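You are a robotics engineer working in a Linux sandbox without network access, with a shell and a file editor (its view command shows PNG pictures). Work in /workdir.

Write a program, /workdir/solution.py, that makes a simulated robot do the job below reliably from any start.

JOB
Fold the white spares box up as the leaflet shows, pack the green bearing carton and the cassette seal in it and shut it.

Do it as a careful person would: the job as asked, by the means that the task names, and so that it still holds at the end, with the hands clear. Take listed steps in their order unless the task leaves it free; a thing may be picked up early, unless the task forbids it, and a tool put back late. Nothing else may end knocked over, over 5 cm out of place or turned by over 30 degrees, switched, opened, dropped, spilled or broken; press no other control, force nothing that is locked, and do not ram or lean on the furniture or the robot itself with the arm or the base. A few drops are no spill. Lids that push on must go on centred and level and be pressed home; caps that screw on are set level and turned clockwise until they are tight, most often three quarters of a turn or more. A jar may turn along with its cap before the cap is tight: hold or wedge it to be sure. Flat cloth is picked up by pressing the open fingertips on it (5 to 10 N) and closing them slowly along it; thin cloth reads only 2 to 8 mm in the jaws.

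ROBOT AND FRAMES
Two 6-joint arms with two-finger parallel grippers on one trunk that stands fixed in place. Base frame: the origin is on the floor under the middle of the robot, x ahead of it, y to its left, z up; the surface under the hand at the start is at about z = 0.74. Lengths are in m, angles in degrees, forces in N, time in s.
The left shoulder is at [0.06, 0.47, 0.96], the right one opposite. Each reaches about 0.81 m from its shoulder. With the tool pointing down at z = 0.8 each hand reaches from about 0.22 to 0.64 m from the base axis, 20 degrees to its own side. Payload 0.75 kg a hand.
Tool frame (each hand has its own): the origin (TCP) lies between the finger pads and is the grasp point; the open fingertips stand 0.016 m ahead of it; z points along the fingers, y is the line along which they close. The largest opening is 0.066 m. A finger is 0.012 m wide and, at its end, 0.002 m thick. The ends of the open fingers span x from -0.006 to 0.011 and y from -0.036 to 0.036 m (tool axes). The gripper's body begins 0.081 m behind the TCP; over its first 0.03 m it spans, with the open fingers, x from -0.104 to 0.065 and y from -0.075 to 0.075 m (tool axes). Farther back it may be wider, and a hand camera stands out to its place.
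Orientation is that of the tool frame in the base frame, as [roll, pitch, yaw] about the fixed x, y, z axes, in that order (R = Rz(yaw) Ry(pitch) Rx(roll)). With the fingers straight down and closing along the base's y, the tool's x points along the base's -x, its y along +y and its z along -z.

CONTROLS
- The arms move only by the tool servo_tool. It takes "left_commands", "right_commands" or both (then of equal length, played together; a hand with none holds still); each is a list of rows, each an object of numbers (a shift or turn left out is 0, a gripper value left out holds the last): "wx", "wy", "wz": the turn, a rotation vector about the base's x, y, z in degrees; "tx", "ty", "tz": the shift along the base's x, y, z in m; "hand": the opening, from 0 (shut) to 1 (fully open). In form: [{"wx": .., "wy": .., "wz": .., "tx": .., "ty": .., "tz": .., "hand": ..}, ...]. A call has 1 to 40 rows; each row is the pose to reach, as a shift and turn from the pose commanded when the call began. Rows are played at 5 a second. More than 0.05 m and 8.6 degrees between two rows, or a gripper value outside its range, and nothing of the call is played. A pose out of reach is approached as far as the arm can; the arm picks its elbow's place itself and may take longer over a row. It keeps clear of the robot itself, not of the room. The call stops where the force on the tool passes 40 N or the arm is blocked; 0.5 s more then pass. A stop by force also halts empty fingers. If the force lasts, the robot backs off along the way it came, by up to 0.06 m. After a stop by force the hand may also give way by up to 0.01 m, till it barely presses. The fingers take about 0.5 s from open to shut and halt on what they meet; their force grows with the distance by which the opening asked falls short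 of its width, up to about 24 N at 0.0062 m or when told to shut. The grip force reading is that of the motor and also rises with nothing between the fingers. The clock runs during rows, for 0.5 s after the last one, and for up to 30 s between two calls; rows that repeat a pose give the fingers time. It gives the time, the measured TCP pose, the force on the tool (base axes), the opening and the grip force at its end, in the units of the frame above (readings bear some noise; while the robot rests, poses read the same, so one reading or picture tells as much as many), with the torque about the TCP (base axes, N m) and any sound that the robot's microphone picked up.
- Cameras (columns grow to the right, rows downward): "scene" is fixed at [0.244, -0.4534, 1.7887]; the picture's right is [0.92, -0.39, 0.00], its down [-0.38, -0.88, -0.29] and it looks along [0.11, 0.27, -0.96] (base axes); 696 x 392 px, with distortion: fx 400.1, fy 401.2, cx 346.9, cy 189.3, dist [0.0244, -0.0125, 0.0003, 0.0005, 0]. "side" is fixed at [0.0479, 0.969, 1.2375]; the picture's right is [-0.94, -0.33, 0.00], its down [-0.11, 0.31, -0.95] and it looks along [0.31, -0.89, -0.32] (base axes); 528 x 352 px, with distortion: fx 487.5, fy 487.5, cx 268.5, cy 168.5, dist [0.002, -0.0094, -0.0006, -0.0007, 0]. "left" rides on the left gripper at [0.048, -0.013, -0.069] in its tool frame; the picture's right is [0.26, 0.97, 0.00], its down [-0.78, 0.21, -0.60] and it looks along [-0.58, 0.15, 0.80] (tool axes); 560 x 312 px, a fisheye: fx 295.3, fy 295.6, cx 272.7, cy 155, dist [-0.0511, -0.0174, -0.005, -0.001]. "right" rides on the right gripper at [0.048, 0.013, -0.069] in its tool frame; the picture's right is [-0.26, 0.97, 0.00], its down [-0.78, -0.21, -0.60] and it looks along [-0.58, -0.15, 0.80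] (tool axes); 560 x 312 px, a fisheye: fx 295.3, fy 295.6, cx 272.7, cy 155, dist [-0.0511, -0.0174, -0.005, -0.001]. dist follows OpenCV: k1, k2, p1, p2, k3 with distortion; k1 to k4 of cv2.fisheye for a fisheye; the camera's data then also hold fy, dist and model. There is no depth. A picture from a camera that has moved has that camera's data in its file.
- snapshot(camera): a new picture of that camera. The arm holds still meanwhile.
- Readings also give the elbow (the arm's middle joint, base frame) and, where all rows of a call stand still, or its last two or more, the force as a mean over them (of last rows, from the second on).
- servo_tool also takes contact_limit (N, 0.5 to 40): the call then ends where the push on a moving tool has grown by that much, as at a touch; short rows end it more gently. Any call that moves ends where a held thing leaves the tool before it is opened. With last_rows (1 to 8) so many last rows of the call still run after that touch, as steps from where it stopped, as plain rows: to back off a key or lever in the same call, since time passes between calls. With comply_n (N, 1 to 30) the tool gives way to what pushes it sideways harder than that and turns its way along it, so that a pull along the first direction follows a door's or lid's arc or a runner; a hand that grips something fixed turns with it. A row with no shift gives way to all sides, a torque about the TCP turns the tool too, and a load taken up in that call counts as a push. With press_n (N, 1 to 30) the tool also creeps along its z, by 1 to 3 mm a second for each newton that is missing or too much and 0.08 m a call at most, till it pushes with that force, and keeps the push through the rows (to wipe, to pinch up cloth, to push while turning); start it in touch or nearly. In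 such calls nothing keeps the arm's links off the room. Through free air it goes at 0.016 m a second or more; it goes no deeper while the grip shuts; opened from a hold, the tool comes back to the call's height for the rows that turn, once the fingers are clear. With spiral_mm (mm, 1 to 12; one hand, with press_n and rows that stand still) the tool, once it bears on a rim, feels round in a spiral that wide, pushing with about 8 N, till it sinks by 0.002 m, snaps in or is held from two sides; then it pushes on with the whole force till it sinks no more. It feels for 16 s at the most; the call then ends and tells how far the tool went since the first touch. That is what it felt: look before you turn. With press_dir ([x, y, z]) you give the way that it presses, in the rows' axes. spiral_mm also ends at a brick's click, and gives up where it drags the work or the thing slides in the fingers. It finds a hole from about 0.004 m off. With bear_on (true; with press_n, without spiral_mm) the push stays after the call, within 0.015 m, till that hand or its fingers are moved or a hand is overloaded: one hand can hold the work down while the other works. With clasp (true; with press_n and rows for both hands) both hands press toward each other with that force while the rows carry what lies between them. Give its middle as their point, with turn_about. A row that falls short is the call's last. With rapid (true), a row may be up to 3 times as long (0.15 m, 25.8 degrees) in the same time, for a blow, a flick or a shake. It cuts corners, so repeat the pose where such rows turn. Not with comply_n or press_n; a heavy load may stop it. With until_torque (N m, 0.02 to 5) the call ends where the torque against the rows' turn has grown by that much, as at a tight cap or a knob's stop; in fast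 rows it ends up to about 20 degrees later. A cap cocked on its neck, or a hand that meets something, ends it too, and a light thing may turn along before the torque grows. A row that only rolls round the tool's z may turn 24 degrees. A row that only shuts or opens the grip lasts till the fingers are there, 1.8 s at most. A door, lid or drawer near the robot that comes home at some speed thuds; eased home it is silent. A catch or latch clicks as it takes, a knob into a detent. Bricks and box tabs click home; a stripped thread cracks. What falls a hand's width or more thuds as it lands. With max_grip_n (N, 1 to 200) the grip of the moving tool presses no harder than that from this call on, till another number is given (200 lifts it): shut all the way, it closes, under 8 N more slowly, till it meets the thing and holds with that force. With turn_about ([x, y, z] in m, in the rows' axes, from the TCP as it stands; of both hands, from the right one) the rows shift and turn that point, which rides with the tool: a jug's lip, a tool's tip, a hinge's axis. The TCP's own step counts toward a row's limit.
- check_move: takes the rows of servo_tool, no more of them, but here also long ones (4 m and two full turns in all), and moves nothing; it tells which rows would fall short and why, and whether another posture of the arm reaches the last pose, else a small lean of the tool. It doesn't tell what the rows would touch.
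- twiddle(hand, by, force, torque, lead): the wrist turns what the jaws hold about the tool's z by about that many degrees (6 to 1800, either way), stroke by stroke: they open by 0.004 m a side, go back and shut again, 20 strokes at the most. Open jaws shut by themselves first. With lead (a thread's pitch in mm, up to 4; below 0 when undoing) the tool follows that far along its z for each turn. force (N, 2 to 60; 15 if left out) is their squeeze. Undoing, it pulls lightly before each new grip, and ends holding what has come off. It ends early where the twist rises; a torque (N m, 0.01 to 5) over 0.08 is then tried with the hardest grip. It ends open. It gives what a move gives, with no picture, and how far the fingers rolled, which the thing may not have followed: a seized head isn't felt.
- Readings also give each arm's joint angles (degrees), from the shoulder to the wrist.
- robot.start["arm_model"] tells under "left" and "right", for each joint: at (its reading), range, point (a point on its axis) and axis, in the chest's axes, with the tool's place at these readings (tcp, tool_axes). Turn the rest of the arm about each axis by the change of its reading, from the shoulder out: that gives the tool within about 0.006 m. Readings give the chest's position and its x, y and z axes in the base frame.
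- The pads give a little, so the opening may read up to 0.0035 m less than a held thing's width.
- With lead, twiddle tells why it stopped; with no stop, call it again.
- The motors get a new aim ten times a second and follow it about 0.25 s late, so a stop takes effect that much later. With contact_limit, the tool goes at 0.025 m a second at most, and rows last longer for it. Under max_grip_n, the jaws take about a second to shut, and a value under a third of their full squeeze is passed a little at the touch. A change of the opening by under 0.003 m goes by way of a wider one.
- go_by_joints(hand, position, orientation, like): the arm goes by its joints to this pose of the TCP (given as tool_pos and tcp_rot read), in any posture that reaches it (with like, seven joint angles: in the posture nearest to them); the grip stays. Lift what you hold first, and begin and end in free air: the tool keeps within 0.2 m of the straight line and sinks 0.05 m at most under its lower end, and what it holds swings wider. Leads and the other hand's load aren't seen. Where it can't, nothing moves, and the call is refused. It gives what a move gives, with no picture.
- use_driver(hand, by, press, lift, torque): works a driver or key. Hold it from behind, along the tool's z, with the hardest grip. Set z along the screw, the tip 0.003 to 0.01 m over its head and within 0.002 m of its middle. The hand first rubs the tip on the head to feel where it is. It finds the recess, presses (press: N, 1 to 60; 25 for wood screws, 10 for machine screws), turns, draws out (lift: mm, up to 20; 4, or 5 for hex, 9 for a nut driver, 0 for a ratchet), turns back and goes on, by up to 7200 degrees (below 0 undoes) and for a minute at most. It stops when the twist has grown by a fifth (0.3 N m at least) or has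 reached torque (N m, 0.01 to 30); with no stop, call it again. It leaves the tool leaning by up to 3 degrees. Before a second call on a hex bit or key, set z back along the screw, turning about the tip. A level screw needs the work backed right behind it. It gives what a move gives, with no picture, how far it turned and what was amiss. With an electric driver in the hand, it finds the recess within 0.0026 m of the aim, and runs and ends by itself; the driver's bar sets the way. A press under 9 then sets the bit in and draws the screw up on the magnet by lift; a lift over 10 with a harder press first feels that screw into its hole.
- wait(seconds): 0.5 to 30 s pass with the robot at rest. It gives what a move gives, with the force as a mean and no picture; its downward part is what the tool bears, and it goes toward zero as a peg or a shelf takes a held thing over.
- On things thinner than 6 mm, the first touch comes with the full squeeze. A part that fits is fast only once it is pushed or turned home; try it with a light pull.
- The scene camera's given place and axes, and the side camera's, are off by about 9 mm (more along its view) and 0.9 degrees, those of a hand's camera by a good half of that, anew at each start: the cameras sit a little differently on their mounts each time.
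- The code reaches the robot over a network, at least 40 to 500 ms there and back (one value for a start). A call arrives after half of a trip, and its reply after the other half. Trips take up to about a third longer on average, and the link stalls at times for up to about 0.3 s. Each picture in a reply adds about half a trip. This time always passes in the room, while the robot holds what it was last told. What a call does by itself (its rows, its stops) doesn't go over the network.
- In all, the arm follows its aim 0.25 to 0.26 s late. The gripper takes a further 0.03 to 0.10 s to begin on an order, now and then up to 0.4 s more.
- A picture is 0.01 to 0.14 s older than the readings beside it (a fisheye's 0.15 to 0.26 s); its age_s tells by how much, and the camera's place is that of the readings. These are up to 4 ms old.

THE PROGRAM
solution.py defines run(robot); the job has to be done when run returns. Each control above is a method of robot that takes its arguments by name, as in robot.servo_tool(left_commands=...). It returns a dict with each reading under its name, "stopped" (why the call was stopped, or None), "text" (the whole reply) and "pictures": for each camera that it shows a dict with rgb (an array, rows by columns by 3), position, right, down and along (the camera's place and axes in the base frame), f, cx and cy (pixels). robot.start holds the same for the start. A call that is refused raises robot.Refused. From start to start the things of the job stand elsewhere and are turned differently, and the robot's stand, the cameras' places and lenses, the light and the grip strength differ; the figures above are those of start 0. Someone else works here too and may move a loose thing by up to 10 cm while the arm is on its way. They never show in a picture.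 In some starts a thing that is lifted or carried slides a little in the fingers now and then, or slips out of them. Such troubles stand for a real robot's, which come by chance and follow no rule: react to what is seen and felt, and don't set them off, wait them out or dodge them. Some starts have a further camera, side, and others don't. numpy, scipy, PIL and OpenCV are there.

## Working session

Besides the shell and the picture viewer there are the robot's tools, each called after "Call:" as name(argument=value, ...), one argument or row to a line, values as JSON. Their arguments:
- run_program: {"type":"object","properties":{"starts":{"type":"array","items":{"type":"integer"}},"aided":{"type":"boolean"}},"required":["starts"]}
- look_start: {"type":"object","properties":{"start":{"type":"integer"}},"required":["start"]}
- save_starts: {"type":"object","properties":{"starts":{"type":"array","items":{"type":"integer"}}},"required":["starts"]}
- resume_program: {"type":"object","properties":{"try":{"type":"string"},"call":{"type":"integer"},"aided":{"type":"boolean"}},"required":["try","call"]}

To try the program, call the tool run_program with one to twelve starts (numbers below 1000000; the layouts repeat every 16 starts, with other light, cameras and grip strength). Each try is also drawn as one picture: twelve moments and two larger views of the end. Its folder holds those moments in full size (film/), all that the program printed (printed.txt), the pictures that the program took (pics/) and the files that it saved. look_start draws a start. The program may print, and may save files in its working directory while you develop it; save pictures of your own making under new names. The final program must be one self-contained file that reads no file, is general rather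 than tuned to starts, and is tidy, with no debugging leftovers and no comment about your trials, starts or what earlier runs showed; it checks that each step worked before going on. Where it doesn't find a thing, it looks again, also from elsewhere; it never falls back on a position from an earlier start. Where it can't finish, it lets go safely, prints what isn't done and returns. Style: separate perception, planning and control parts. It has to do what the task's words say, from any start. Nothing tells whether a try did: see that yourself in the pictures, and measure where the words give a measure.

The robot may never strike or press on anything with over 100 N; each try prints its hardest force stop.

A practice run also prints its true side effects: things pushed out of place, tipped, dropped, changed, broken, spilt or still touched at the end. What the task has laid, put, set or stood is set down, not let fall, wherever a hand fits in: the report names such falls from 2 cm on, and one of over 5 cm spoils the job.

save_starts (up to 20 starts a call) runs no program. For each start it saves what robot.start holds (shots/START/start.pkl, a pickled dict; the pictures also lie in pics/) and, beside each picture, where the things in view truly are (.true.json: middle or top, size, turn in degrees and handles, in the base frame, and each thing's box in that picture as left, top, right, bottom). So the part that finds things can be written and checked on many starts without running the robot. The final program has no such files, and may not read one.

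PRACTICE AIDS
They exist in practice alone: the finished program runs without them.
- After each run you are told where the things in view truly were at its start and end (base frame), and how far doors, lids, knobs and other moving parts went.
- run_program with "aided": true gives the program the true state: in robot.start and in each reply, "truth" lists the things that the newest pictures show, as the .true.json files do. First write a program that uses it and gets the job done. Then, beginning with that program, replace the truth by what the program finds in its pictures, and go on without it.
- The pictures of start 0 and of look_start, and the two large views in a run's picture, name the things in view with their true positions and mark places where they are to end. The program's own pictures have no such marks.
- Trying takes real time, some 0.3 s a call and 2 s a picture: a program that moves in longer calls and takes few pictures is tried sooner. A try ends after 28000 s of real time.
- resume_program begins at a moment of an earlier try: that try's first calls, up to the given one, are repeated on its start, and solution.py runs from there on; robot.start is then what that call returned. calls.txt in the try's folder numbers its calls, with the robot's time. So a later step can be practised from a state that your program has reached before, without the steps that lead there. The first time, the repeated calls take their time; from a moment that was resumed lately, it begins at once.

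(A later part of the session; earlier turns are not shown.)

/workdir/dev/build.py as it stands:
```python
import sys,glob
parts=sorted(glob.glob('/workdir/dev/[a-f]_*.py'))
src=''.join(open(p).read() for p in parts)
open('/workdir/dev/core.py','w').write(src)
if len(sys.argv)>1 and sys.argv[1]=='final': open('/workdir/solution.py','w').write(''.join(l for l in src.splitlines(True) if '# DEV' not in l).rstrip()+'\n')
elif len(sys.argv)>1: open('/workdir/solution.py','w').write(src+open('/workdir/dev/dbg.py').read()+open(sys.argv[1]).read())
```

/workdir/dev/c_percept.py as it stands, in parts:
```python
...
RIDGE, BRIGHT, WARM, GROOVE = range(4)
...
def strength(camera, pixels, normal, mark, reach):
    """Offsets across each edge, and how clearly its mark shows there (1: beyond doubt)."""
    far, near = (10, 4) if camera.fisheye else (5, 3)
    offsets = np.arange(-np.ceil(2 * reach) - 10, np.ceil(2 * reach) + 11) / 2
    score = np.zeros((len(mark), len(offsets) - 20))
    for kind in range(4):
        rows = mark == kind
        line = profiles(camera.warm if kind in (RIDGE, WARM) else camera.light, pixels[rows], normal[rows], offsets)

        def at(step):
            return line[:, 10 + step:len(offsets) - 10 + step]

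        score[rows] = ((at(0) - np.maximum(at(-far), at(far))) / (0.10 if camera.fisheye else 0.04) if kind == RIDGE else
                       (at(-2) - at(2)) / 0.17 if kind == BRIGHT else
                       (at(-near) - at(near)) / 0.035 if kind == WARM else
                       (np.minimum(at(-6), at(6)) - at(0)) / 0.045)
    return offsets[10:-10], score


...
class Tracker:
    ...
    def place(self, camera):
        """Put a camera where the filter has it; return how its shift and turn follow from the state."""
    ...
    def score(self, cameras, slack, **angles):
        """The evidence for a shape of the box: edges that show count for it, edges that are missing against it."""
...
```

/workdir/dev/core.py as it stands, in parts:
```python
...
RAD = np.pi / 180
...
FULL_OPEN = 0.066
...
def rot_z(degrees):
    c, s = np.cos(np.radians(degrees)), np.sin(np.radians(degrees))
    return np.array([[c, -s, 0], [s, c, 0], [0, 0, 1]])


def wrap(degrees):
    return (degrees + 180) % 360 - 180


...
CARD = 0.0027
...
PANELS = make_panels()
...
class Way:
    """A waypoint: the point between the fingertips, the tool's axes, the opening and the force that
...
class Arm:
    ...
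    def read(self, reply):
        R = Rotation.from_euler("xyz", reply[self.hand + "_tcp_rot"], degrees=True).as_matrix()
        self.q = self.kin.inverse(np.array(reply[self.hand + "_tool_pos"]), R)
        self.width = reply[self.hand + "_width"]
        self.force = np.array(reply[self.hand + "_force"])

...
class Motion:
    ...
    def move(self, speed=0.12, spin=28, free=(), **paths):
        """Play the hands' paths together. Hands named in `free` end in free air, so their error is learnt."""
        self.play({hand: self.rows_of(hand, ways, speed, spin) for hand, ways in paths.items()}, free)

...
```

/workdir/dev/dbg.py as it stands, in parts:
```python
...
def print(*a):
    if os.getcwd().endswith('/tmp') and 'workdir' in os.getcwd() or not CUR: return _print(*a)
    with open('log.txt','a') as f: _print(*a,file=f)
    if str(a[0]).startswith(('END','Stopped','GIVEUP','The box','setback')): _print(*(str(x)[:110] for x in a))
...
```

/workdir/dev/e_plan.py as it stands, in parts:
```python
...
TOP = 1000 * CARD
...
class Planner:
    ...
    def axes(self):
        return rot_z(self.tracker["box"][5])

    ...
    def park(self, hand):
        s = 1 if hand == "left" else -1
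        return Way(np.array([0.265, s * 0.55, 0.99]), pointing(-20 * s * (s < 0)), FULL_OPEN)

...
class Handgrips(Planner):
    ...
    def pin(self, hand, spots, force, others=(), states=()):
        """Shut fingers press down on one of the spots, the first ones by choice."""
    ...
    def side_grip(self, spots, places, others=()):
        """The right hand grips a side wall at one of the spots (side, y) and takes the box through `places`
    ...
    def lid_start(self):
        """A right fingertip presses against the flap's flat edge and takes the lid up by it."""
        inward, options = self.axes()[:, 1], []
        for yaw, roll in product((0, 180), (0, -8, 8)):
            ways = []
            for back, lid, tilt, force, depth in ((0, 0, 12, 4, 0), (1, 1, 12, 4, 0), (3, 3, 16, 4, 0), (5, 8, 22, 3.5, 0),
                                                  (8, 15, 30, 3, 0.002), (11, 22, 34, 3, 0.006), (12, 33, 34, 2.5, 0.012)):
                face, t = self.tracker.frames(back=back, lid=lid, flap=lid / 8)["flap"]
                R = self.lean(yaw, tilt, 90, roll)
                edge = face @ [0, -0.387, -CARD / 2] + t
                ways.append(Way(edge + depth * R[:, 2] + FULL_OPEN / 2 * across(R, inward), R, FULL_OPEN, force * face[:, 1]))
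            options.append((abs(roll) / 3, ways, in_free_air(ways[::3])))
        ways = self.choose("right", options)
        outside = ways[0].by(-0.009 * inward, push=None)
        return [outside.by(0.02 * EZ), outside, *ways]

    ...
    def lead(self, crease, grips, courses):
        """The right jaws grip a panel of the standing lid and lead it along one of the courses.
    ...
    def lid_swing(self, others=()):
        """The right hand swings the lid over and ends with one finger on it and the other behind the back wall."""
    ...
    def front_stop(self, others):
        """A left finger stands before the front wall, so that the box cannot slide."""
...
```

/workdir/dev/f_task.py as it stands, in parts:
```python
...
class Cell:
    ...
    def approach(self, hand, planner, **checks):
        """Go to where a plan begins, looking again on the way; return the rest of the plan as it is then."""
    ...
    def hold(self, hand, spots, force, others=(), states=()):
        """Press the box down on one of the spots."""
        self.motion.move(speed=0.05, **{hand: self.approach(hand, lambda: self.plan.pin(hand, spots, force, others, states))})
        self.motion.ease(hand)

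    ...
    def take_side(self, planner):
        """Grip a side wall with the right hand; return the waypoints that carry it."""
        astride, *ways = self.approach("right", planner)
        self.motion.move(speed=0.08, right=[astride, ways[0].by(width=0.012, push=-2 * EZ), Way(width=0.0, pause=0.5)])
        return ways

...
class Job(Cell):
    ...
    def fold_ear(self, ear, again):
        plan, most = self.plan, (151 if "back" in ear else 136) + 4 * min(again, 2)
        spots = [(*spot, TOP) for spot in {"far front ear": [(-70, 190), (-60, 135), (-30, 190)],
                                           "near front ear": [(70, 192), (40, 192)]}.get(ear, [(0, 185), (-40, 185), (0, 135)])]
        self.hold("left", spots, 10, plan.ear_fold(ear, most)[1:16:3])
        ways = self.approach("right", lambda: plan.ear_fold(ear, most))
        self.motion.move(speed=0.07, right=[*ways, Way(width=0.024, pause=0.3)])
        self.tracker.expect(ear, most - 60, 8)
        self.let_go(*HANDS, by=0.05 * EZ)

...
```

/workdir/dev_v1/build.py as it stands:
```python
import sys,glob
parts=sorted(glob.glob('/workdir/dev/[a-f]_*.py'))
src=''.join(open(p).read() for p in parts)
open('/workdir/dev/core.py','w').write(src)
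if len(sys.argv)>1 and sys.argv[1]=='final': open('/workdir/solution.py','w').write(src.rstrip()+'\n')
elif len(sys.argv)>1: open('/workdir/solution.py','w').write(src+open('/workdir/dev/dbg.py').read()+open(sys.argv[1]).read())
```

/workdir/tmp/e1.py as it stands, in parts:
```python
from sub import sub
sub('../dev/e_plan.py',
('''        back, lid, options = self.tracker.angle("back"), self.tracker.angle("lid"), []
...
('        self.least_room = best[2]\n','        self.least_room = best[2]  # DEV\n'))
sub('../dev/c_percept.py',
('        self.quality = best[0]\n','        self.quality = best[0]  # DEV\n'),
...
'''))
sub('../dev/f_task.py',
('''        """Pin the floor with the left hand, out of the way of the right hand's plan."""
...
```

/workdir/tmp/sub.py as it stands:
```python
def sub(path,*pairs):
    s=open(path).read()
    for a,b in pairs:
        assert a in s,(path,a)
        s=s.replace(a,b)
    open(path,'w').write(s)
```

```bash
cd /workdir/dev; awk 'length>120 {print FILENAME":"FNR": "$0}' [a-f]_*.py; python -m pyflakes core.py 2>&1 | head
```

```text
c_percept.py:39:         score[rows] = ((at(0) - np.maximum(at(-far), at(far))) / (0.10 if camera.fisheye else 0.04) if kind == RIDGE else
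c_percept.py:92:         return np.array([*self.place[:2], self.FOOT]), self.place[2], np.array([self.size / 2, self.size / 2, self.height])
c_percept.py:118:         blobs = cv2.morphologyEx((like > 0.5).astype(np.uint8), cv2.MORPH_OPEN, np.ones((4, 4) if camera.fisheye else (2, 2)))
c_percept.py:253:         camera.tints = np.where(hidden[..., None], np.nan, tints - self.casts.setdefault(camera.name, np.median(tints[~hidden], 0)))
c_percept.py:380:         seen = (pixels > 3).all(1) & (pixels < np.array(camera.light.shape[::-1]) - 4).all(1) & (sight @ camera.axes[:, 2] > 0.4)
c_percept.py:391:         mark = np.select([ridge[k], flat[k], before_table & lit, before_table & on_table], [RIDGE, GROOVE, BRIGHT, WARM], -1)
e_plan.py:100:         return np.vstack([self.balls(other, q, width) for q, width in postures or [(self.arms[other].q, self.arms[other].width)]])
e_plan.py:210:             return (8 * abs(abs(sight @ R[:, 2]) - 0.45) + 6 * abs(sight @ R @ PANELS[crease].axis) * (crease[-3:] != "ear") +
e_plan.py:238:                 options.append((20 * overhanging + number + tilt / 15 + abs(yaw) / 150 + abs(swerve) / 60, way, [(way, state) for state in states]))
e_plan.py:245:         spots = [(-30, 180), (-75, 180), (-75, 128), (30, 180)] if hand == "left" else [(0, -125), (-60, -125), (-60, -220)]
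e_plan.py:247:             points = [np.array([x, y, TABLE_Z + CARD]) + rot_z(yaw) @ [*spot, 0] / 1000 for x, y, yaw in np.linspace(start, goal, 7)]
e_plan.py:249:             ways = [standing_on(point, pointing(away, tilt, away)) for point, tilt in zip(points, np.linspace(first, last, 7))]
e_plan.py:262:             ways = [Way(np.array([x, y, TABLE_Z + lift]) + rot_z(heading) @ [s * 0.0975, along / 1000, 0.02], rot_z(heading) @ axes, 0.0)
e_plan.py:265:             options.append((number + abs(roll) / 5, [astride.by(0.05 * EZ), astride, *ways], [(astride, frames), (ways[-1], {})]))
e_plan.py:283:         for yaw, tilt, roll, last in product((90, -90), (40, 34, 28) if raised else (8, 14), range(-40, 41, 8), (0, 10, 20)):
e_plan.py:303:         stages = [(angle, 0) for angle in np.linspace(min(rest, 80), 88, 8)[[0, *range(8)]]] + [(a, a - 88) for a in np.linspace(94, most, 7)]
e_plan.py:306:             ways = [Way(edge(along, rest) + depth / 1000 * upright[:, 2] - 0.024 * across(upright, out), upright, FULL_OPEN, -3 * EZ)]
e_plan.py:311:             options.append((abs(roll) / 3 + abs(along) / 40, ways, in_free_air(ways[i] for i in (0, 9, 11, 13, 15, 16))))
e_plan.py:319:         stages = [{}] + [{side: 88, ear: angle} for angle in (*np.linspace(rest + 4, most, 12), *(most - np.array([20, 40, 58])))]
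e_plan.py:338:             options.append(((toward + 90) / 10 + (tilt - 40) / 4 + (along + 80) / 30, ways, in_free_air(ways[:2] + ways[-1:])))
e_plan.py:359:         for *angles, gap, inward, down in stages + [(90, 30, 90, 7, 0.5, 8), (90, 33, 102, 3, 1, 9), (90, 42, 110, -5, 3, 6),
e_plan.py:363:                 _, y, z = 1000 * (face @ [0, (158 + lever) / 1000, -CARD / 2] + t) + [0, 2 * max(np.sin(sum(angles) * RAD), 0), 0]
e_plan.py:379:             ways = [Way(self.at(along, y, z), self.lean(180, tilt, -90, roll), width / 1000, self.axes() @ [0, -inward, -down])
e_plan.py:399:             for back, lid, tilt, force, depth in ((0, 0, 12, 4, 0), (1, 1, 12, 4, 0), (3, 3, 16, 4, 0), (5, 8, 22, 3.5, 0),
e_plan.py:400:                                                   (8, 15, 30, 3, 0.002), (11, 22, 34, 3, 0.006), (12, 33, 34, 2.5, 0.012)):
e_plan.py:404:                 ways.append(Way(edge + depth * R[:, 2] + FULL_OPEN / 2 * across(R, inward), R, FULL_OPEN, force * face[:, 1]))
e_plan.py:421:                 ways.append(Way(face @ [0, -0.387, 0] + t + 0.028 * R[:, 2] + width / 2 * across(R, inward), R, min(width, FULL_OPEN)))
e_plan.py:451:         return self.lead(wing, grips, [[(back, lid, max(rest, 30), 0, 0), (back, lid, most, 0.5, 10), (back, lid, 90, 0, 0)]
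e_plan.py:458:         return self.lead("flap", grips, [[(45, 25, 30, 1, 0), (back, 18, 98, 4, 5), (50, 22, 56, 2, 0), (91, 17, back + 4, 4, 6),
e_plan.py:466:         bearings = away + (wrap(item.place[2] + np.arange(0, 360, 90) - away) if item.square else np.arange(-45, 46, 15))
e_plan.py:467:         for tilt, bearing, (number, spot), swerve in product((8, 16, 23, 29, 35, 40), bearings[np.abs(bearings - away) < 91],
e_plan.py:486:         return Way((first + second) / 2, self.lean(yaw, np.arctan2(z, y) / RAD, 90, roll), np.linalg.norm(second - first))
e_plan.py:519:                 upper, lower = (self.on_panel(name, x, y, back=90, lid=lid, flap=flap) for name, y in (("lid", -313), ("flap", -373)))
f_task.py:133:         self.motion.move(speed=0.05, **{hand: self.approach(hand, lambda: self.plan.pin(hand, spots, force, others, states))})
f_task.py:219:             return Step(f"pack the {item.name}", "packing", lambda again: self.pack(item, spots), look(), lambda: self.inside(item), 0, -4)
f_task.py:229:             fold("raise the front wall", "ears", self.raise_front, "front", (0, 50, 70), 40, 30, {"rim": (0, 2, 20), "inner": (0, 2, 25)}),
f_task.py:230:             Step("roll the inner wall over until its tabs click", "walls", self.roll_over, self.check_wall, lambda: self.locked, 1, 1),
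f_task.py:233:             fold("raise the back wall", "walls", self.raise_back, "back", (0, 36, 60), 27, 20, {"lid": (0, 20, 50), "flap": (0, 2, 20)}),
f_task.py:234:             *[fold(f"fold in the {wing}", station, self.fold_wing, wing, (0, 89, 110), 85, 80, {**sprung, "flap": (-25, -5, 5)})
f_task.py:302:         holder, lifter, x, along, angle = ("left", "right", -111, 65, 42) if side == "near" else ("right", "left", 111, 70, 50)
f_task.py:304:         self.hold(holder, [(x, along + 20, TOP), (x, along, TOP)], 19, states=[plan.tipped(side, 0), plan.tipped(side, angle)])
f_task.py:324:                                            "near front ear": [(70, 192), (40, 192)]}.get(ear, [(0, 185), (-40, 185), (0, 135)])]
f_task.py:335:         down, up = self.take_side(lambda: plan.side_grip(spots, [(*place, 0), (*place, 0.03 + 0.005 * min(again, 3))], others))
f_task.py:408:         self.motion.move(speed=0.08, right=[*self.approach("right", planner), Way(width=0.036, push=np.zeros(3), pause=0.3)])
f_task.py:461:         """The right hand swings the lid over and holds the back wall up; the left tucks the flap in and presses home."""
f_task.py:466:         motion.move(speed=0.04, left=self.approach("left", lambda: plan.front_stop(plan.lid_swing([plan.park("left")])[-3:])))
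python3.13: No module named pyflakes
```

```bash
cd /workdir/tmp; cp ../dev/core.py core_before.py; cat > e2.py <<'E'
import re
# break a line just before the given text; the new line is aligned with the innermost open bracket
BR={
'c_percept.py':{39:['if kind == RIDGE'],118:['np.ones('],253:['tints - self.casts'],391:['[RIDGE, GROOVE']},
'e_plan.py':{100:['for q, width'],238:['way, [(way'],247:['for x, y, yaw'],249:['for point, tilt'],262:['rot_z(heading) @ axes'],265:['[(astride, frames)'],
 283:['range(-40'],306:['upright, FULL_OPEN'],311:['in_free_air'],319:['for angle in'],338:['in_free_air'],379:['self.axes() @'],404:['force * face'],421:['min(width'],
 486:['np.linalg.norm'],519:['for name, y']},
'f_task.py':{219:['lambda: self.inside'],229:['{"rim"'],230:['lambda: self.locked'],233:['{"lid"'],234:['{**sprung'],304:['states='],408:['Way(width=0.036']}}
def indent(text):
    st=[]; q=None; col=0
    for ch in text:
        if ch=='\n': col=0; continue
        col+=1
        if q: q=None if ch==q else q
        elif ch in '"': q=ch
        elif ch in '([{': st.append(col)
        elif ch in ')]}': st and st.pop()
    return st[-1]
for f,d in BR.items():
    L=open('../dev/'+f).read().split('\n')
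    for n in sorted(d,reverse=True):
        l=L[n-1]; k=l.rindex(d[n][0]); head=l[:k].rstrip()
        L[n-1:n]=[head,' '*indent(head)+l[k:]]
    open('../dev/'+f,'w').write('\n'.join(L))
from sub import sub
sub('../dev/c_percept.py',
('''        return np.array([*self.place[:2], self.FOOT]), self.place[2], np.array([self.size / 2, self.size / 2, self.height])''',
'''        half = np.array([self.size / 2, self.size / 2, self.height])
        return np.array([*self.place[:2], self.FOOT]), self.place[2], half'''),
('''- 4).all(1) & (sight @ camera.axes[:, 2] > 0.4)''','''- 4).all(1)
        seen &= sight @ camera.axes[:, 2] > 0.4'''))
sub('../dev/e_plan.py',
('''            return (8 * abs(abs(sight @ R[:, 2]) - 0.45) + 6 * abs(sight @ R @ PANELS[crease].axis) * (crease[-3:] != "ear") +
''','''            along_crease = abs(sight @ R @ PANELS[crease].axis) * (crease[-3:] != "ear")
            return (8 * abs(abs(sight @ R[:, 2]) - 0.45) + 6 * along_crease +
'''),
('''        spots = [(-30, 180), (-75, 180), (-75, 128), (30, 180)] if hand == "left" else [(0, -125), (-60, -125), (-60, -220)]''',
'''        spots = {"left": [(-30, 180), (-75, 180), (-75, 128), (30, 180)],
                 "right": [(0, -125), (-60, -125), (-60, -220)]}[hand]'''),
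('''[[0, *range(8)]]] + [(a, a - 88) for a in np.linspace(94, most, 7)]''','''[[0, *range(8)]]]
        stages += [(angle, angle - 88) for angle in np.linspace(94, most, 7)]'''),
('''        for *angles, gap, inward, down in stages + [(90, 30, 90, 7, 0.5, 8), (90, 33, 102, 3, 1, 9), (90, 42, 110, -5, 3, 6),
                                                    (90, 60, 110, -8, 3, 5), (90, 80, 100, -10, 3, 5)]:
''','''        stages += [(90, 30, 90, 7, 0.5, 8), (90, 33, 102, 3, 1, 9), (90, 42, 110, -5, 3, 6), (90, 60, 110, -8, 3, 5),
                   (90, 80, 100, -10, 3, 5)]
        for *angles, gap, inward, down in stages:
'''),
('''                _, y, z = 1000 * (face @ [0, (158 + lever) / 1000, -CARD / 2] + t) + [0, 2 * max(np.sin(sum(angles) * RAD), 0), 0]
''','''                _, y, z = 1000 * (face @ [0, (158 + lever) / 1000, -CARD / 2] + t)
                y += 2 * max(np.sin(sum(angles) * RAD), 0)
'''),
('''        inward, options = self.axes()[:, 1], []
        for yaw, roll in product((0, 180), (0, -8, 8)):
''','''        inward, options = self.axes()[:, 1], []
        stages = [(0, 0, 12, 4, 0), (1, 1, 12, 4, 0), (3, 3, 16, 4, 0), (5, 8, 22, 3.5, 0), (8, 15, 30, 3, 0.002),
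                  (11, 22, 34, 3, 0.006), (12, 33, 34, 2.5, 0.012)]
        for yaw, roll in product((0, 180), (0, -8, 8)):
'''),
('''depth in ((0, 0, 12, 4, 0), (1, 1, 12, 4, 0), (3, 3, 16, 4, 0), (5, 8, 22, 3.5, 0),
                                                  (8, 15, 30, 3, 0.002), (11, 22, 34, 3, 0.006), (12, 33, 34, 2.5, 0.012)):''','depth in stages:'),
('''        return self.lead(wing, grips, [[(back, lid, max(rest, 30), 0, 0), (back, lid, most, 0.5, 10), (back, lid, 90, 0, 0)]
                                       for back, lid in ((48, 27), (57, 31), (66, 37), (40, 22))])
''','''        courses = [[(back, lid, max(rest, 30), 0, 0), (back, lid, most, 0.5, 10), (back, lid, 90, 0, 0)]
                   for back, lid in ((48, 27), (57, 31), (66, 37), (40, 22))]
        return self.lead(wing, grips, courses)
'''),
('''        return self.lead("flap", grips, [[(45, 25, 30, 1, 0), (back, 18, 98, 4, 5), (50, 22, 56, 2, 0), (91, 17, back + 4, 4, 6),
                                          (52, 25, 54, 0, 0), *more] for back in (40, 36, 32, 28, 24)])
''','''        courses = [[(45, 25, 30, 1, 0), (back, 18, 98, 4, 5), (50, 22, 56, 2, 0), (91, 17, back + 4, 4, 6),
                    (52, 25, 54, 0, 0), *more] for back in (40, 36, 32, 28, 24)]
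        return self.lead("flap", grips, courses)
'''),
('''        bearings = away + (wrap(item.place[2] + np.arange(0, 360, 90) - away) if item.square else np.arange(-45, 46, 15))
        for tilt, bearing, (number, spot), swerve in product((8, 16, 23, 29, 35, 40), bearings[np.abs(bearings - away) < 91],
''','''        turns = wrap(item.place[2] + np.arange(0, 360, 90) - away) if item.square else np.arange(-45, 46, 15)
        for tilt, bearing, (number, spot), swerve in product((8, 16, 23, 29, 35, 40), away + turns[np.abs(turns) < 91],
'''))
sub('../dev/f_task.py',
('''        self.motion.move(speed=0.05, **{hand: self.approach(hand, lambda: self.plan.pin(hand, spots, force, others, states))})
''','''        ways = self.approach(hand, lambda: self.plan.pin(hand, spots, force, others, states))
        self.motion.move(speed=0.05, **{hand: ways})
'''),
('''        holder, lifter, x, along, angle = ("left", "right", -111, 65, 42) if side == "near" else ("right", "left", 111, 70, 50)
''','''        holder, lifter, x, along, angle = {"near": ("left", "right", -111, 65, 42),
                                           "far": ("right", "left", 111, 70, 50)}[side]
'''),
('''        spots = [(*spot, TOP) for spot in {"far front ear": [(-70, 190), (-60, 135), (-30, 190)],
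                                           "near front ear": [(70, 192), (40, 192)]}.get(ear, [(0, 185), (-40, 185), (0, 135)])]
        self.hold("left", spots, 10''','''        spots = {"far front ear": [(-70, 190), (-60, 135), (-30, 190)],
                 "near front ear": [(70, 192), (40, 192)]}.get(ear, [(0, 185), (-40, 185), (0, 135)])
        self.hold("left", [(*spot, TOP) for spot in spots], 10'''),
('''        down, up = self.take_side(lambda: plan.side_grip(spots, [(*place, 0), (*place, 0.03 + 0.005 * min(again, 3))], others))
''','''        places = [(*place, 0), (*place, 0.03 + 0.005 * min(again, 3))]
        down, up = self.take_side(lambda: plan.side_grip(spots, places, others))
'''),
('''"""The right hand swings the lid over and holds the back wall up; the left tucks the flap in and presses home."""''',
'''"""The right hand swings the lid over and holds the back wall; the left tucks the flap in and presses home."""'''),
('''        motion.move(speed=0.04, left=self.approach("left", lambda: plan.front_stop(plan.lid_swing([plan.park("left")])[-3:])))
''','''        ways = self.approach("left", lambda: plan.front_stop(plan.lid_swing([plan.park("left")])[-3:]))
        motion.move(speed=0.04, left=ways)
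'''))
E
python e2.py; cd ..; python dev/build.py; awk 'length>120 {print FILENAME":"FNR": "$0}' dev/[a-f]_*.py; python - <<'E'
import ast,difflib
a,b=(ast.unparse(ast.parse(open(p).read())).split('\n') for p in('tmp/core_before.py','dev/core.py'))
print(sum(l[0]=='-' for l in difflib.unified_diff(a,b,n=0)))
E
diff tmp/core_before.py dev/core.py | grep '^>' | cut -c3- | head -90; cat dev/fake.py | head -60
```

```text
20
        score[rows] = ((at(0) - np.maximum(at(-far), at(far))) / (0.10 if camera.fisheye else 0.04)
                       if kind == RIDGE else
        half = np.array([self.size / 2, self.size / 2, self.height])
        return np.array([*self.place[:2], self.FOOT]), self.place[2], half
        blobs = cv2.morphologyEx((like > 0.5).astype(np.uint8), cv2.MORPH_OPEN,
                                 np.ones((4, 4) if camera.fisheye else (2, 2)))
        camera.tints = np.where(hidden[..., None], np.nan,
                                tints - self.casts.setdefault(camera.name, np.median(tints[~hidden], 0)))
        seen = (pixels > 3).all(1) & (pixels < np.array(camera.light.shape[::-1]) - 4).all(1)
        seen &= sight @ camera.axes[:, 2] > 0.4
        mark = np.select([ridge[k], flat[k], before_table & lit, before_table & on_table],
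                         [RIDGE, GROOVE, BRIGHT, WARM], -1)
        return np.vstack([self.balls(other, q, width)
                          for q, width in postures or [(self.arms[other].q, self.arms[other].width)]])
            along_crease = abs(sight @ R @ PANELS[crease].axis) * (crease[-3:] != "ear")
            return (8 * abs(abs(sight @ R[:, 2]) - 0.45) + 6 * along_crease +
                options.append((20 * overhanging + number + tilt / 15 + abs(yaw) / 150 + abs(swerve) / 60,
                                way, [(way, state) for state in states]))
        spots = {"left": [(-30, 180), (-75, 180), (-75, 128), (30, 180)],
                 "right": [(0, -125), (-60, -125), (-60, -220)]}[hand]
            points = [np.array([x, y, TABLE_Z + CARD]) + rot_z(yaw) @ [*spot, 0] / 1000
                      for x, y, yaw in np.linspace(start, goal, 7)]
            ways = [standing_on(point, pointing(away, tilt, away))
                    for point, tilt in zip(points, np.linspace(first, last, 7))]
            ways = [Way(np.array([x, y, TABLE_Z + lift]) + rot_z(heading) @ [s * 0.0975, along / 1000, 0.02],
                        rot_z(heading) @ axes, 0.0)
            options.append((number + abs(roll) / 5, [astride.by(0.05 * EZ), astride, *ways],
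                            [(astride, frames), (ways[-1], {})]))
        for yaw, tilt, roll, last in product((90, -90), (40, 34, 28) if raised else (8, 14),
                                             range(-40, 41, 8), (0, 10, 20)):
        stages = [(angle, 0) for angle in np.linspace(min(rest, 80), 88, 8)[[0, *range(8)]]]
        stages += [(angle, angle - 88) for angle in np.linspace(94, most, 7)]
            ways = [Way(edge(along, rest) + depth / 1000 * upright[:, 2] - 0.024 * across(upright, out),
                        upright, FULL_OPEN, -3 * EZ)]
            options.append((abs(roll) / 3 + abs(along) / 40, ways,
                            in_free_air(ways[i] for i in (0, 9, 11, 13, 15, 16))))
        stages = [{}] + [{side: 88, ear: angle}
                         for angle in (*np.linspace(rest + 4, most, 12), *(most - np.array([20, 40, 58])))]
            options.append(((toward + 90) / 10 + (tilt - 40) / 4 + (along + 80) / 30, ways,
                            in_free_air(ways[:2] + ways[-1:])))
        stages += [(90, 30, 90, 7, 0.5, 8), (90, 33, 102, 3, 1, 9), (90, 42, 110, -5, 3, 6), (90, 60, 110, -8, 3, 5),
                   (90, 80, 100, -10, 3, 5)]
        for *angles, gap, inward, down in stages:
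                _, y, z = 1000 * (face @ [0, (158 + lever) / 1000, -CARD / 2] + t)
                y += 2 * max(np.sin(sum(angles) * RAD), 0)
            ways = [Way(self.at(along, y, z), self.lean(180, tilt, -90, roll), width / 1000,
                        self.axes() @ [0, -inward, -down])
        stages = [(0, 0, 12, 4, 0), (1, 1, 12, 4, 0), (3, 3, 16, 4, 0), (5, 8, 22, 3.5, 0), (8, 15, 30, 3, 0.002),
                  (11, 22, 34, 3, 0.006), (12, 33, 34, 2.5, 0.012)]
            for back, lid, tilt, force, depth in stages:
                ways.append(Way(edge + depth * R[:, 2] + FULL_OPEN / 2 * across(R, inward), R, FULL_OPEN,
                                force * face[:, 1]))
                ways.append(Way(face @ [0, -0.387, 0] + t + 0.028 * R[:, 2] + width / 2 * across(R, inward), R,
                                min(width, FULL_OPEN)))
        courses = [[(back, lid, max(rest, 30), 0, 0), (back, lid, most, 0.5, 10), (back, lid, 90, 0, 0)]
                   for back, lid in ((48, 27), (57, 31), (66, 37), (40, 22))]
        return self.lead(wing, grips, courses)
        courses = [[(45, 25, 30, 1, 0), (back, 18, 98, 4, 5), (50, 22, 56, 2, 0), (91, 17, back + 4, 4, 6),
                    (52, 25, 54, 0, 0), *more] for back in (40, 36, 32, 28, 24)]
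        return self.lead("flap", grips, courses)
        turns = wrap(item.place[2] + np.arange(0, 360, 90) - away) if item.square else np.arange(-45, 46, 15)
        for tilt, bearing, (number, spot), swerve in product((8, 16, 23, 29, 35, 40), away + turns[np.abs(turns) < 91],
        return Way((first + second) / 2, self.lean(yaw, np.arctan2(z, y) / RAD, 90, roll),
                   np.linalg.norm(second - first))
                upper, lower = (self.on_panel(name, x, y, back=90, lid=lid, flap=flap)
                                for name, y in (("lid", -313), ("flap", -373)))
        ways = self.approach(hand, lambda: self.plan.pin(hand, spots, force, others, states))
        self.motion.move(speed=0.05, **{hand: ways})
            return Step(f"pack the {item.name}", "packing", lambda again: self.pack(item, spots), look(),
                        lambda: self.inside(item), 0, -4)
            fold("raise the front wall", "ears", self.raise_front, "front", (0, 50, 70), 40, 30,
                 {"rim": (0, 2, 20), "inner": (0, 2, 25)}),
            Step("roll the inner wall over until its tabs click", "walls", self.roll_over, self.check_wall,
                 lambda: self.locked, 1, 1),
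            fold("raise the back wall", "walls", self.raise_back, "back", (0, 36, 60), 27, 20,
                 {"lid": (0, 20, 50), "flap": (0, 2, 20)}),
            *[fold(f"fold in the {wing}", station, self.fold_wing, wing, (0, 89, 110), 85, 80,
                   {**sprung, "flap": (-25, -5, 5)})
        holder, lifter, x, along, angle = {"near": ("left", "right", -111, 65, 42),
                                           "far": ("right", "left", 111, 70, 50)}[side]
        self.hold(holder, [(x, along + 20, TOP), (x, along, TOP)], 19,
                  states=[plan.tipped(side, 0), plan.tipped(side, angle)])
        spots = {"far front ear": [(-70, 190), (-60, 135), (-30, 190)],
                 "near front ear": [(70, 192), (40, 192)]}.get(ear, [(0, 185), (-40, 185), (0, 135)])
        self.hold("left", [(*spot, TOP) for spot in spots], 10, plan.ear_fold(ear, most)[1:16:3])
        places = [(*place, 0), (*place, 0.03 + 0.005 * min(again, 3))]
        down, up = self.take_side(lambda: plan.side_grip(spots, places, others))
        self.motion.move(speed=0.08, right=[*self.approach("right", planner),
                                            Way(width=0.036, push=np.zeros(3), pause=0.3)])
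        """The right hand swings the lid over and holds the back wall; the left tucks the flap in and presses home."""
"""Kinematic stand-in for the robot: checks all plans offline on layouts. usage: fake.py starts..."""
import sys,pickle,json,glob,numpy as np,os,types,time
os.chdir('/workdir/tmp')
mod=types.ModuleType('solx'); sys.modules['solx']=mod; G=mod.__dict__
exec(compile(open('/workdir/dev/core.py').read()+open('/workdir/dev/dbg.py').read(),'solution.py','exec'),G)
globals().update({k:v for k,v in G.items() if k[0]!='_'})
class Fake:
    class Refused(Exception): pass
    def __init__(s,n): s.start=pickle.load(open(f'/workdir/shots/{n}/start.pkl','rb')); s.rep={k:v for k,v in s.start.items() if k!='truth'}; s.rep['text']=''; s.rep['stopped']=None
def call(m,name,**k): return m.robot.r.rep
def send(m,plans):
    m.robot.n+=1; m.rows=getattr(m,'rows',0)+max(map(len,plans.values()))
    for h,p in plans.items():
        a=m.arms[h]; a.aim,a.lag,a.aim_width,a.push,a.told=p[-1]; a.q=a.aim.copy(); a.width=a.aim_width
        if a.width==0 and getattr(CUR[0],'now',None) and h=='left': a.width=CUR[0].now.size
        if h=='left' and abs(a.width-.010)<1e-6: m.clicks=2
Motion.call=call; Motion.send=send; Motion.move=G['_move']; G['save']=lambda *a:None
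def survey(c,doubts):
    c.park()
    if not c.failed:
        for k,v in doubts.items(): c.tracker.expect(k,v[1],1)
    if doubts: c.travel('right',c.plan.view_of(next(iter(doubts)),[])); c.park()
    c.now=None; c.furnish()
def attempt(c,action,look):
    c.failed=False
    try: action()
    except Setback as e: print('   SETBACK',e); c.draw_back()
    look()
def find_item(c,item): c.now=item
Job.survey=survey; Job.attempt=attempt; Cell.peek=lambda *a,**k:None; Cell.find_item=find_item; Cell.picture=lambda c,n:None; Item.find=lambda *a:True
def co(c,step):
    goal=c.plan.station(step.station); print('  -',step.name) if os.environ.get('V') else None
    if (np.abs(c.tracker.x[PLACE]-goal)>(.014,.014,5)).any(): c.attempt(lambda:c.move_box(goal),lambda:c.survey({}))
    c.attempt(lambda:step.action(0),step.look)
_r=Planner.route
def r2(s,hand,goal):
    try: return _r(s,hand,goal)
    except Setback as e:
        a=s.arms[hand]; print('ROUTE',hand,e,s.local(s.tracker.tip_pose(hand,a.aim)[0]).round(),a.width,why(s,hand,a.aim,goal.width,s.other_balls(hand),s.tracker.frames(),False))
        for u in np.linspace(0,1,11):
            q=a.aim+(s.joints(hand,goal)-a.aim)*u; print('ROUTE   ',q.round(),why(s,hand,q,goal.width,s.other_balls(hand),s.tracker.frames(),False))
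        raise
Planner.route=r2
for n in map(int,sys.argv[1:]):
    t=time.time(); rb=Fake(n); c=begin(rb); tr=c.tracker; T={}; SHOWN.clear(); VERB[0]=float(os.environ.get('ROOM',0.5))
    for q in glob.glob(f'/workdir/shots/{n}/pics/*.true.json'):
        j=json.load(open(q)); T.update({t['name']:t for t in (j['things'] if isinstance(j,dict) else j)})
    cam=tr.take_in('scene',rb.start['pictures']['scene']); tr.table_edge=find_table_edge(cam)
    b=T['white spares box']; tr.x[PLACE]=*b['centre'][:2],wrap(b['yaw']-180)
    for it,k in((c.carton,'green bearing carton'),(c.seal,'cassette seal')): it.place=np.array([*T[k]['centre'][:2],T[k]['yaw']])
    c.tray=find_tray(cam)
    c.furnish(); print('layout',n,'edge',round(tr.table_edge,3))
    c.motion.go(**{h:[c.plan.park(h)] for h in HANDS})
    for k,step in enumerate(c.steps()):
        if k<int(os.environ.get('FROM',0)):
            tr.x[PLACE]=c.plan.station(step.station); c.failed=False; c.motion.clicks=2; step.look()
        else: co(c,step)
    print('   rows',c.motion.rows,'sim s',c.motion.rows/5,'cpu',round(time.time()-t))
```

```bash
cd /workdir; cat > tmp/e3.py <<'E'
from sub import sub
sub('../dev/c_percept.py',
('''        score[rows] = ((at(0) - np.maximum(at(-far), at(far))) / (0.10 if camera.fisheye else 0.04)
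                       if kind == RIDGE else
''','''        score[rows] = ((at(0) - np.maximum(at(-far), at(far))) / contrast if kind == RIDGE else
'''),
('far, near = (10, 4) if camera.fisheye else (5, 3)','far, near, contrast = (10, 4, 0.10) if camera.fisheye else (5, 3, 0.04)'))
E
cd tmp; python e3.py; cd ..; python dev/build.py final; (OMP_NUM_THREADS=1 ROOM=0 python dev/fake.py 0 15 > tmp/f1.txt 2>&1 & OMP_NUM_THREADS=1 ROOM=0 python dev/fake.py 13 8 > tmp/f2.txt 2>&1; wait); cat tmp/f1.txt tmp/f2.txt | cut -c1-170; grep -n "DEV\|least_room\|quality\|self.agree" solution.py; wc -l solution.py
```

```text
layout 0 edge 0.236
   rows 5326 sim s 1065.2 cpu 27
layout 15 edge 0.284
   rows 5346 sim s 1069.2 cpu 26
layout 13 edge 0.336
   rows 5266 sim s 1053.2 cpu 26
layout 8 edge 0.296
   rows 5302 sim s 1060.4 cpu 26
2069 solution.py
```

Call:
run_program(
  starts=[100,101,102,103,104,105,106,107,108,109,110,111],
  aided=false,
)

```text
start 100: the program ran to its end; ended at 1490 s after 538 calls; force stops 0; side effects: none; picture: runs/067_start100/film.png
truly, at the start (base frame, m): white spares box middle [0.414, -0.09, 0.741], turned 140.0 degrees; green bearing carton middle [0.505, 0.299, 0.754], turned 95.0 degrees; white spares box inside top [0.413, -0.092, 0.743], turned 140.0 degrees; cassette seal middle [0.409, 0.296, 0.752], turned -88.0 degrees; blue order tray middle [0.457, 0.298, 0.746], turned 92.0 degrees; white spares box right front ear middle [0.403, 0.085, 0.741], turned to 0.0 degrees (shut 90.0, open 0.0); white spares box right side middle [0.321, -0.012, 0.741], turned to 0.0 degrees (shut 90.0, open 0.0); white spares box back wall middle [0.333, -0.188, 0.741], turned to -0.0 degrees (shut 90.0, open 0.0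); white spares box right back ear middle [0.24, -0.109, 0.741], turned to 0.0 degrees (shut 90.0, open 0.0); white spares box inner wall middle [0.532, 0.05, 0.741], turned to -0.0 degrees (shut 90.0, open 0.0); white spares box wall top middle [0.514, 0.029, 0.741], turned to -0.0 degrees (shut 90.0, open 0.0); white spares box left side middle [0.508, -0.168, 0.741], turned to -0.0 degrees (shut 90.0, open 0.0); white spares box front wall middle [0.495, 0.007, 0.741], turned to -0.0 degrees (shut 90.0, open 0.0); white spares box left back ear middle [0.426, -0.265, 0.741], turned to 0.0 degrees (shut 90.0, open 0.0); white spares box lid middle [0.255, -0.281, 0.741], turned to -0.0 degrees (shut 90.0, open 0.0); white spares box right lid wing middle [0.167, -0.212, 0.741], turned to 0.0 degrees (shut 90.0, open 0.0)
truly, at the end (base frame, m): white spares box middle [0.342, -0.12, 0.741], turned -159.0 degrees; green bearing carton middle [0.364, -0.131, 0.753], turned 36.0 degrees; white spares box inside top [0.343, -0.122, 0.743], turned -159.0 degrees; cassette seal middle [0.305, -0.082, 0.751], turned -132.0 degrees; teal t-shirt middle [0.423, 0.552, 0.794], its own corners (two of the hem, then the upper outer ends) [[0.483, 0.559, 0.746], [0.472, 0.585, 0.745], [0.504, 0.553, 0.758], [0.461, 0.648, 0.783]], the middle of its top edge [0.403, 0.602, 0.848], 10% lying open; grey laundry tote middle [0.53, 0.54, 0.782], turned 180.0 degrees; white spares box right back ear middle [0.313, -0.236, 0.767], turned to 89.6 degrees (shut 90.0, open 0.0); blue order tray middle [0.459, 0.3, 0.746], turned 92.0 degrees; white spares box back wall middle [0.379, -0.216, 0.767], turned to 87.6 degrees (shut 90.0, open 0.0); red t-shirt middle [0.64, 0.531, 0.796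], its own corners (two of the hem, then the upper outer ends) [[0.701, 0.468, 0.745], [0.694, 0.515, 0.746], [0.643, 0.65, 0.745], [0.736, 0.531, 0.745]], the middle of its top edge [0.634, 0.598, 0.817], 12% lying open; orange cloth middle [0.611, -0.698, 0.758], its own corners [[0.595, -0.716, 0.741], [0.55, -0.639, 0.741], [0.63, -0.608, 0.741], [0.65, -0.773, 0.741]], 26% lying open
truly, parts that move: white spares box right front ear turns from 90 (shut) to 0 (open) degrees: 0 at the start, -16.9 to 127 on the way, 89.6 at the end; white spares box right side turns from 90 (shut) to 0 (open) degrees: 0 at the start, 0 to 143.7 on the way, 89.6 at the end; white spares box back wall turns from 90 (shut) to 0 (open) degrees: -0 at the start, -1.1 to 90.5 on the way, 87.6 at the end; white spares box right back ear turns from 90 (shut) to 0 (open) degrees: 0 at the start, -17.3 to 141.3 on the way, 89.6 at the end; white spares box inner wall turns from 90 (shut) to 0 (open) degrees: -0 at the start, -0 to 119.3 on the way, 93.4 at the end; white spares box wall top turns from 90 (shut) to 0 (open) degrees: -0 at the start, -0.2 to 86.9 on the way, 86.3 at the end; white spares box left side turns from 90 (shut) to 0 (open) degrees: -0 at the start, -0 to 143.5 on the way, 89.6 at the end; white spares box front wall turns from 90 (shut) to 0 (open) degrees: -0 at the start, -1.1 to 91.8 on the way, 89.5 at the end
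The box is folded, packed and shut.

start 101: the program ran to its end; ended at 1697 s after 563 calls; force stops 0; side effects: none; picture: runs/067_start101/film.png
truly, at the start (base frame, m): white spares box middle [0.387, -0.089, 0.741], turned 167.0 degrees; green bearing carton middle [0.499, 0.257, 0.754], turned 74.0 degrees; white spares box inside top [0.387, -0.091, 0.743], turned 167.0 degrees; cassette seal middle [0.408, 0.287, 0.752], turned -109.0 degrees; white spares box back wall middle [0.36, -0.213, 0.741], turned to -0.0 degrees (shut 90.0, open 0.0); white spares box left side middle [0.506, -0.116, 0.741], turned to 0.0 degrees (shut 90.0, open 0.0); white spares box left back ear middle [0.478, -0.239, 0.741], turned to 0.0 degrees (shut 90.0, open 0.0); white spares box right side middle [0.269, -0.063, 0.741], turned to -0.0 degrees (shut 90.0, open 0.0); white spares box right back ear middle [0.241, -0.186, 0.741], turned to 0.0 degrees (shut 90.0, open 0.0); white spares box front wall middle [0.415, 0.034, 0.741], turned to -0.0 degrees (shut 90.0, open 0.0); white spares box wall top middle [0.422, 0.062, 0.741], turned to -0.0 degrees (shut 90.0, open 0.0); white spares box lid middle [0.333, -0.332, 0.741], turned to -0.0 degrees (shut 90.0, open 0.0); white spares box left front ear middle [0.534, 0.008, 0.741], turned to -0.0 degrees (shut 90.0, open 0.0); white spares box right front ear middle [0.297, 0.062, 0.741], turned to -0.0 degrees (shut 90.0, open 0.0); white spares box left lid wing middle [0.441, -0.359, 0.741], turned to 0.0 degrees (shut 90.0, open 0.0); white spares box inner wall middle [0.428, 0.089, 0.741], turned to 0.0 degrees (shut 90.0, open 0.0)
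truly, at the end (base frame, m): white spares box middle [0.344, -0.131, 0.741], turned -159.0 degrees; green bearing carton middle [0.363, -0.141, 0.753], turned 126.0 degrees; white spares box inside top [0.344, -0.132, 0.743], turned -159.0 degrees; cassette seal middle [0.308, -0.09, 0.751], turned -118.0 degrees; teal t-shirt middle [0.423, 0.552, 0.794], its own corners (two of the hem, then the upper outer ends) [[0.483, 0.559, 0.746], [0.472, 0.585, 0.745], [0.504, 0.553, 0.758], [0.461, 0.648, 0.783]], the middle of its top edge [0.403, 0.602, 0.848], 10% lying open; grey laundry tote middle [0.53, 0.54, 0.782], turned 180.0 degrees; white spares box right back ear middle [0.316, -0.247, 0.767], turned to 89.6 degrees (shut 90.0, open 0.0); white spares box back wall middle [0.381, -0.226, 0.767], turned to 87.6 degrees (shut 90.0, open 0.0); blue order tray middle [0.448, 0.27, 0.746], turned 72.0 degrees; red t-shirt middle [0.64, 0.531, 0.796], its own corners (two of the hem, then the upper outer ends) [[0.701, 0.468, 0.745], [0.694, 0.515, 0.746], [0.643, 0.65, 0.745], [0.736, 0.531, 0.745]], the middle of its top edge [0.634, 0.598, 0.817], 12% lying open; white spares box right lid wing middle [0.259, -0.169, 0.768], turned to 87.9 degrees (shut 90.0, open 0.0); orange cloth middle [0.611, -0.698, 0.758], its own corners [[0.595, -0.716, 0.741], [0.55, -0.639, 0.741], [0.63, -0.608, 0.741], [0.65, -0.773, 0.741]], 26% lying open
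truly, parts that move: white spares box back wall turns from 90 (shut) to 0 (open) degrees: -0 at the start, -1.5 to 90.5 on the way, 87.6 at the end; white spares box left side turns from 90 (shut) to 0 (open) degrees: 0 at the start, 0 to 143.6 on the way, 89.6 at the end; white spares box left back ear turns from 90 (shut) to 0 (open) degrees: 0 at the start, -17.1 to 141.8 on the way, 89.5 at the end; white spares box right side turns from 90 (shut) to 0 (open) degrees: -0 at the start, -0 to 143.6 on the way, 89.6 at the end; white spares box right back ear turns from 90 (shut) to 0 (open) degrees: 0 at the start, -17.2 to 136.3 on the way, 89.6 at the end; white spares box front wall turns from 90 (shut) to 0 (open) degrees: -0 at the start, -1.5 to 91.3 on the way, 89.4 at the end; white spares box wall top turns from 90 (shut) to 0 (open) degrees: -0 at the start, -0.2 to 87.6 on the way, 86.2 at the end; white spares box lid turns from 90 (shut) to 0 (open) degrees: -0 at the start, -0.2 to 94.4 on the way, 94.4 at the end
The box is folded, packed and shut.

start 102: the program ran to its end; ended at 1802 s after 621 calls; force stops 0; side effects: none; picture: runs/067_start102/film.png
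truly, at the start (base frame, m): white spares box middle [0.446, -0.064, 0.741], turned 169.0 degrees; green bearing carton middle [0.445, 0.346, 0.754], turned 87.0 degrees; white spares box inside top [0.446, -0.066, 0.743], turned 169.0 degrees; cassette seal middle [0.349, 0.356, 0.752], turned -96.0 degrees; white spares box right side middle [0.326, -0.042, 0.741], turned to 0.0 degrees (shut 90.0, open 0.0); white spares box right front ear middle [0.35, 0.083, 0.741], turned to -0.0 degrees (shut 90.0, open 0.0); white spares box right back ear middle [0.303, -0.166, 0.741], turned to 0.0 degrees (shut 90.0, open 0.0); white spares box front wall middle [0.469, 0.06, 0.741], turned to -0.0 degrees (shut 90.0, open 0.0); white spares box wall top middle [0.474, 0.088, 0.741], turned to -0.0 degrees (shut 90.0, open 0.0); white spares box back wall middle [0.423, -0.189, 0.741], turned to -0.0 degrees (shut 90.0, open 0.0); white spares box inner wall middle [0.479, 0.116, 0.741], turned to 0.0 degrees (shut 90.0, open 0.0); blue order tray middle [0.397, 0.351, 0.746], turned 84.0 degrees; white spares box left side middle [0.566, -0.087, 0.741], turned to 0.0 degrees (shut 90.0, open 0.0); white spares box left front ear middle [0.589, 0.039, 0.741], turned to -0.0 degrees (shut 90.0, open 0.0); white spares box right lid wing middle [0.29, -0.291, 0.741], turned to 0.0 degrees (shut 90.0, open 0.0); white spares box left back ear middle [0.542, -0.211, 0.741], turned to 0.0 degrees (shut 90.0, open 0.0)
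truly, at the end (base frame, m): white spares box middle [0.34, -0.126, 0.741], turned -161.0 degrees; green bearing carton middle [0.366, -0.126, 0.753], turned 48.0 degrees; white spares box inside top [0.341, -0.127, 0.743], turned -161.0 degrees; cassette seal middle [0.304, -0.085, 0.751], turned -101.0 degrees; teal t-shirt middle [0.422, 0.653, 0.794], its own corners (two of the hem, then the upper outer ends) [[0.482, 0.659, 0.746], [0.471, 0.685, 0.745], [0.503, 0.653, 0.758], [0.461, 0.748, 0.783]], the middle of its top edge [0.403, 0.702, 0.848], 10% lying open; blue order tray middle [0.4, 0.353, 0.746], turned 84.0 degrees; grey laundry tote middle [0.53, 0.64, 0.782], turned -180.0 degrees; white spares box right back ear middle [0.307, -0.241, 0.767], turned to 89.4 degrees (shut 90.0, open 0.0); white spares box back wall middle [0.373, -0.223, 0.767], turned to 87.6 degrees (shut 90.0, open 0.0); red t-shirt middle [0.64, 0.631, 0.796], its own corners (two of the hem, then the upper outer ends) [[0.701, 0.568, 0.745], [0.694, 0.616, 0.746], [0.643, 0.75, 0.745], [0.735, 0.631, 0.745]], the middle of its top edge [0.634, 0.699, 0.817], 12% lying open; orange cloth middle [0.611, -0.598, 0.758], its own corners [[0.596, -0.615, 0.741], [0.55, -0.539, 0.741], [0.631, -0.508, 0.741], [0.65, -0.673, 0.741]], 26% lying open
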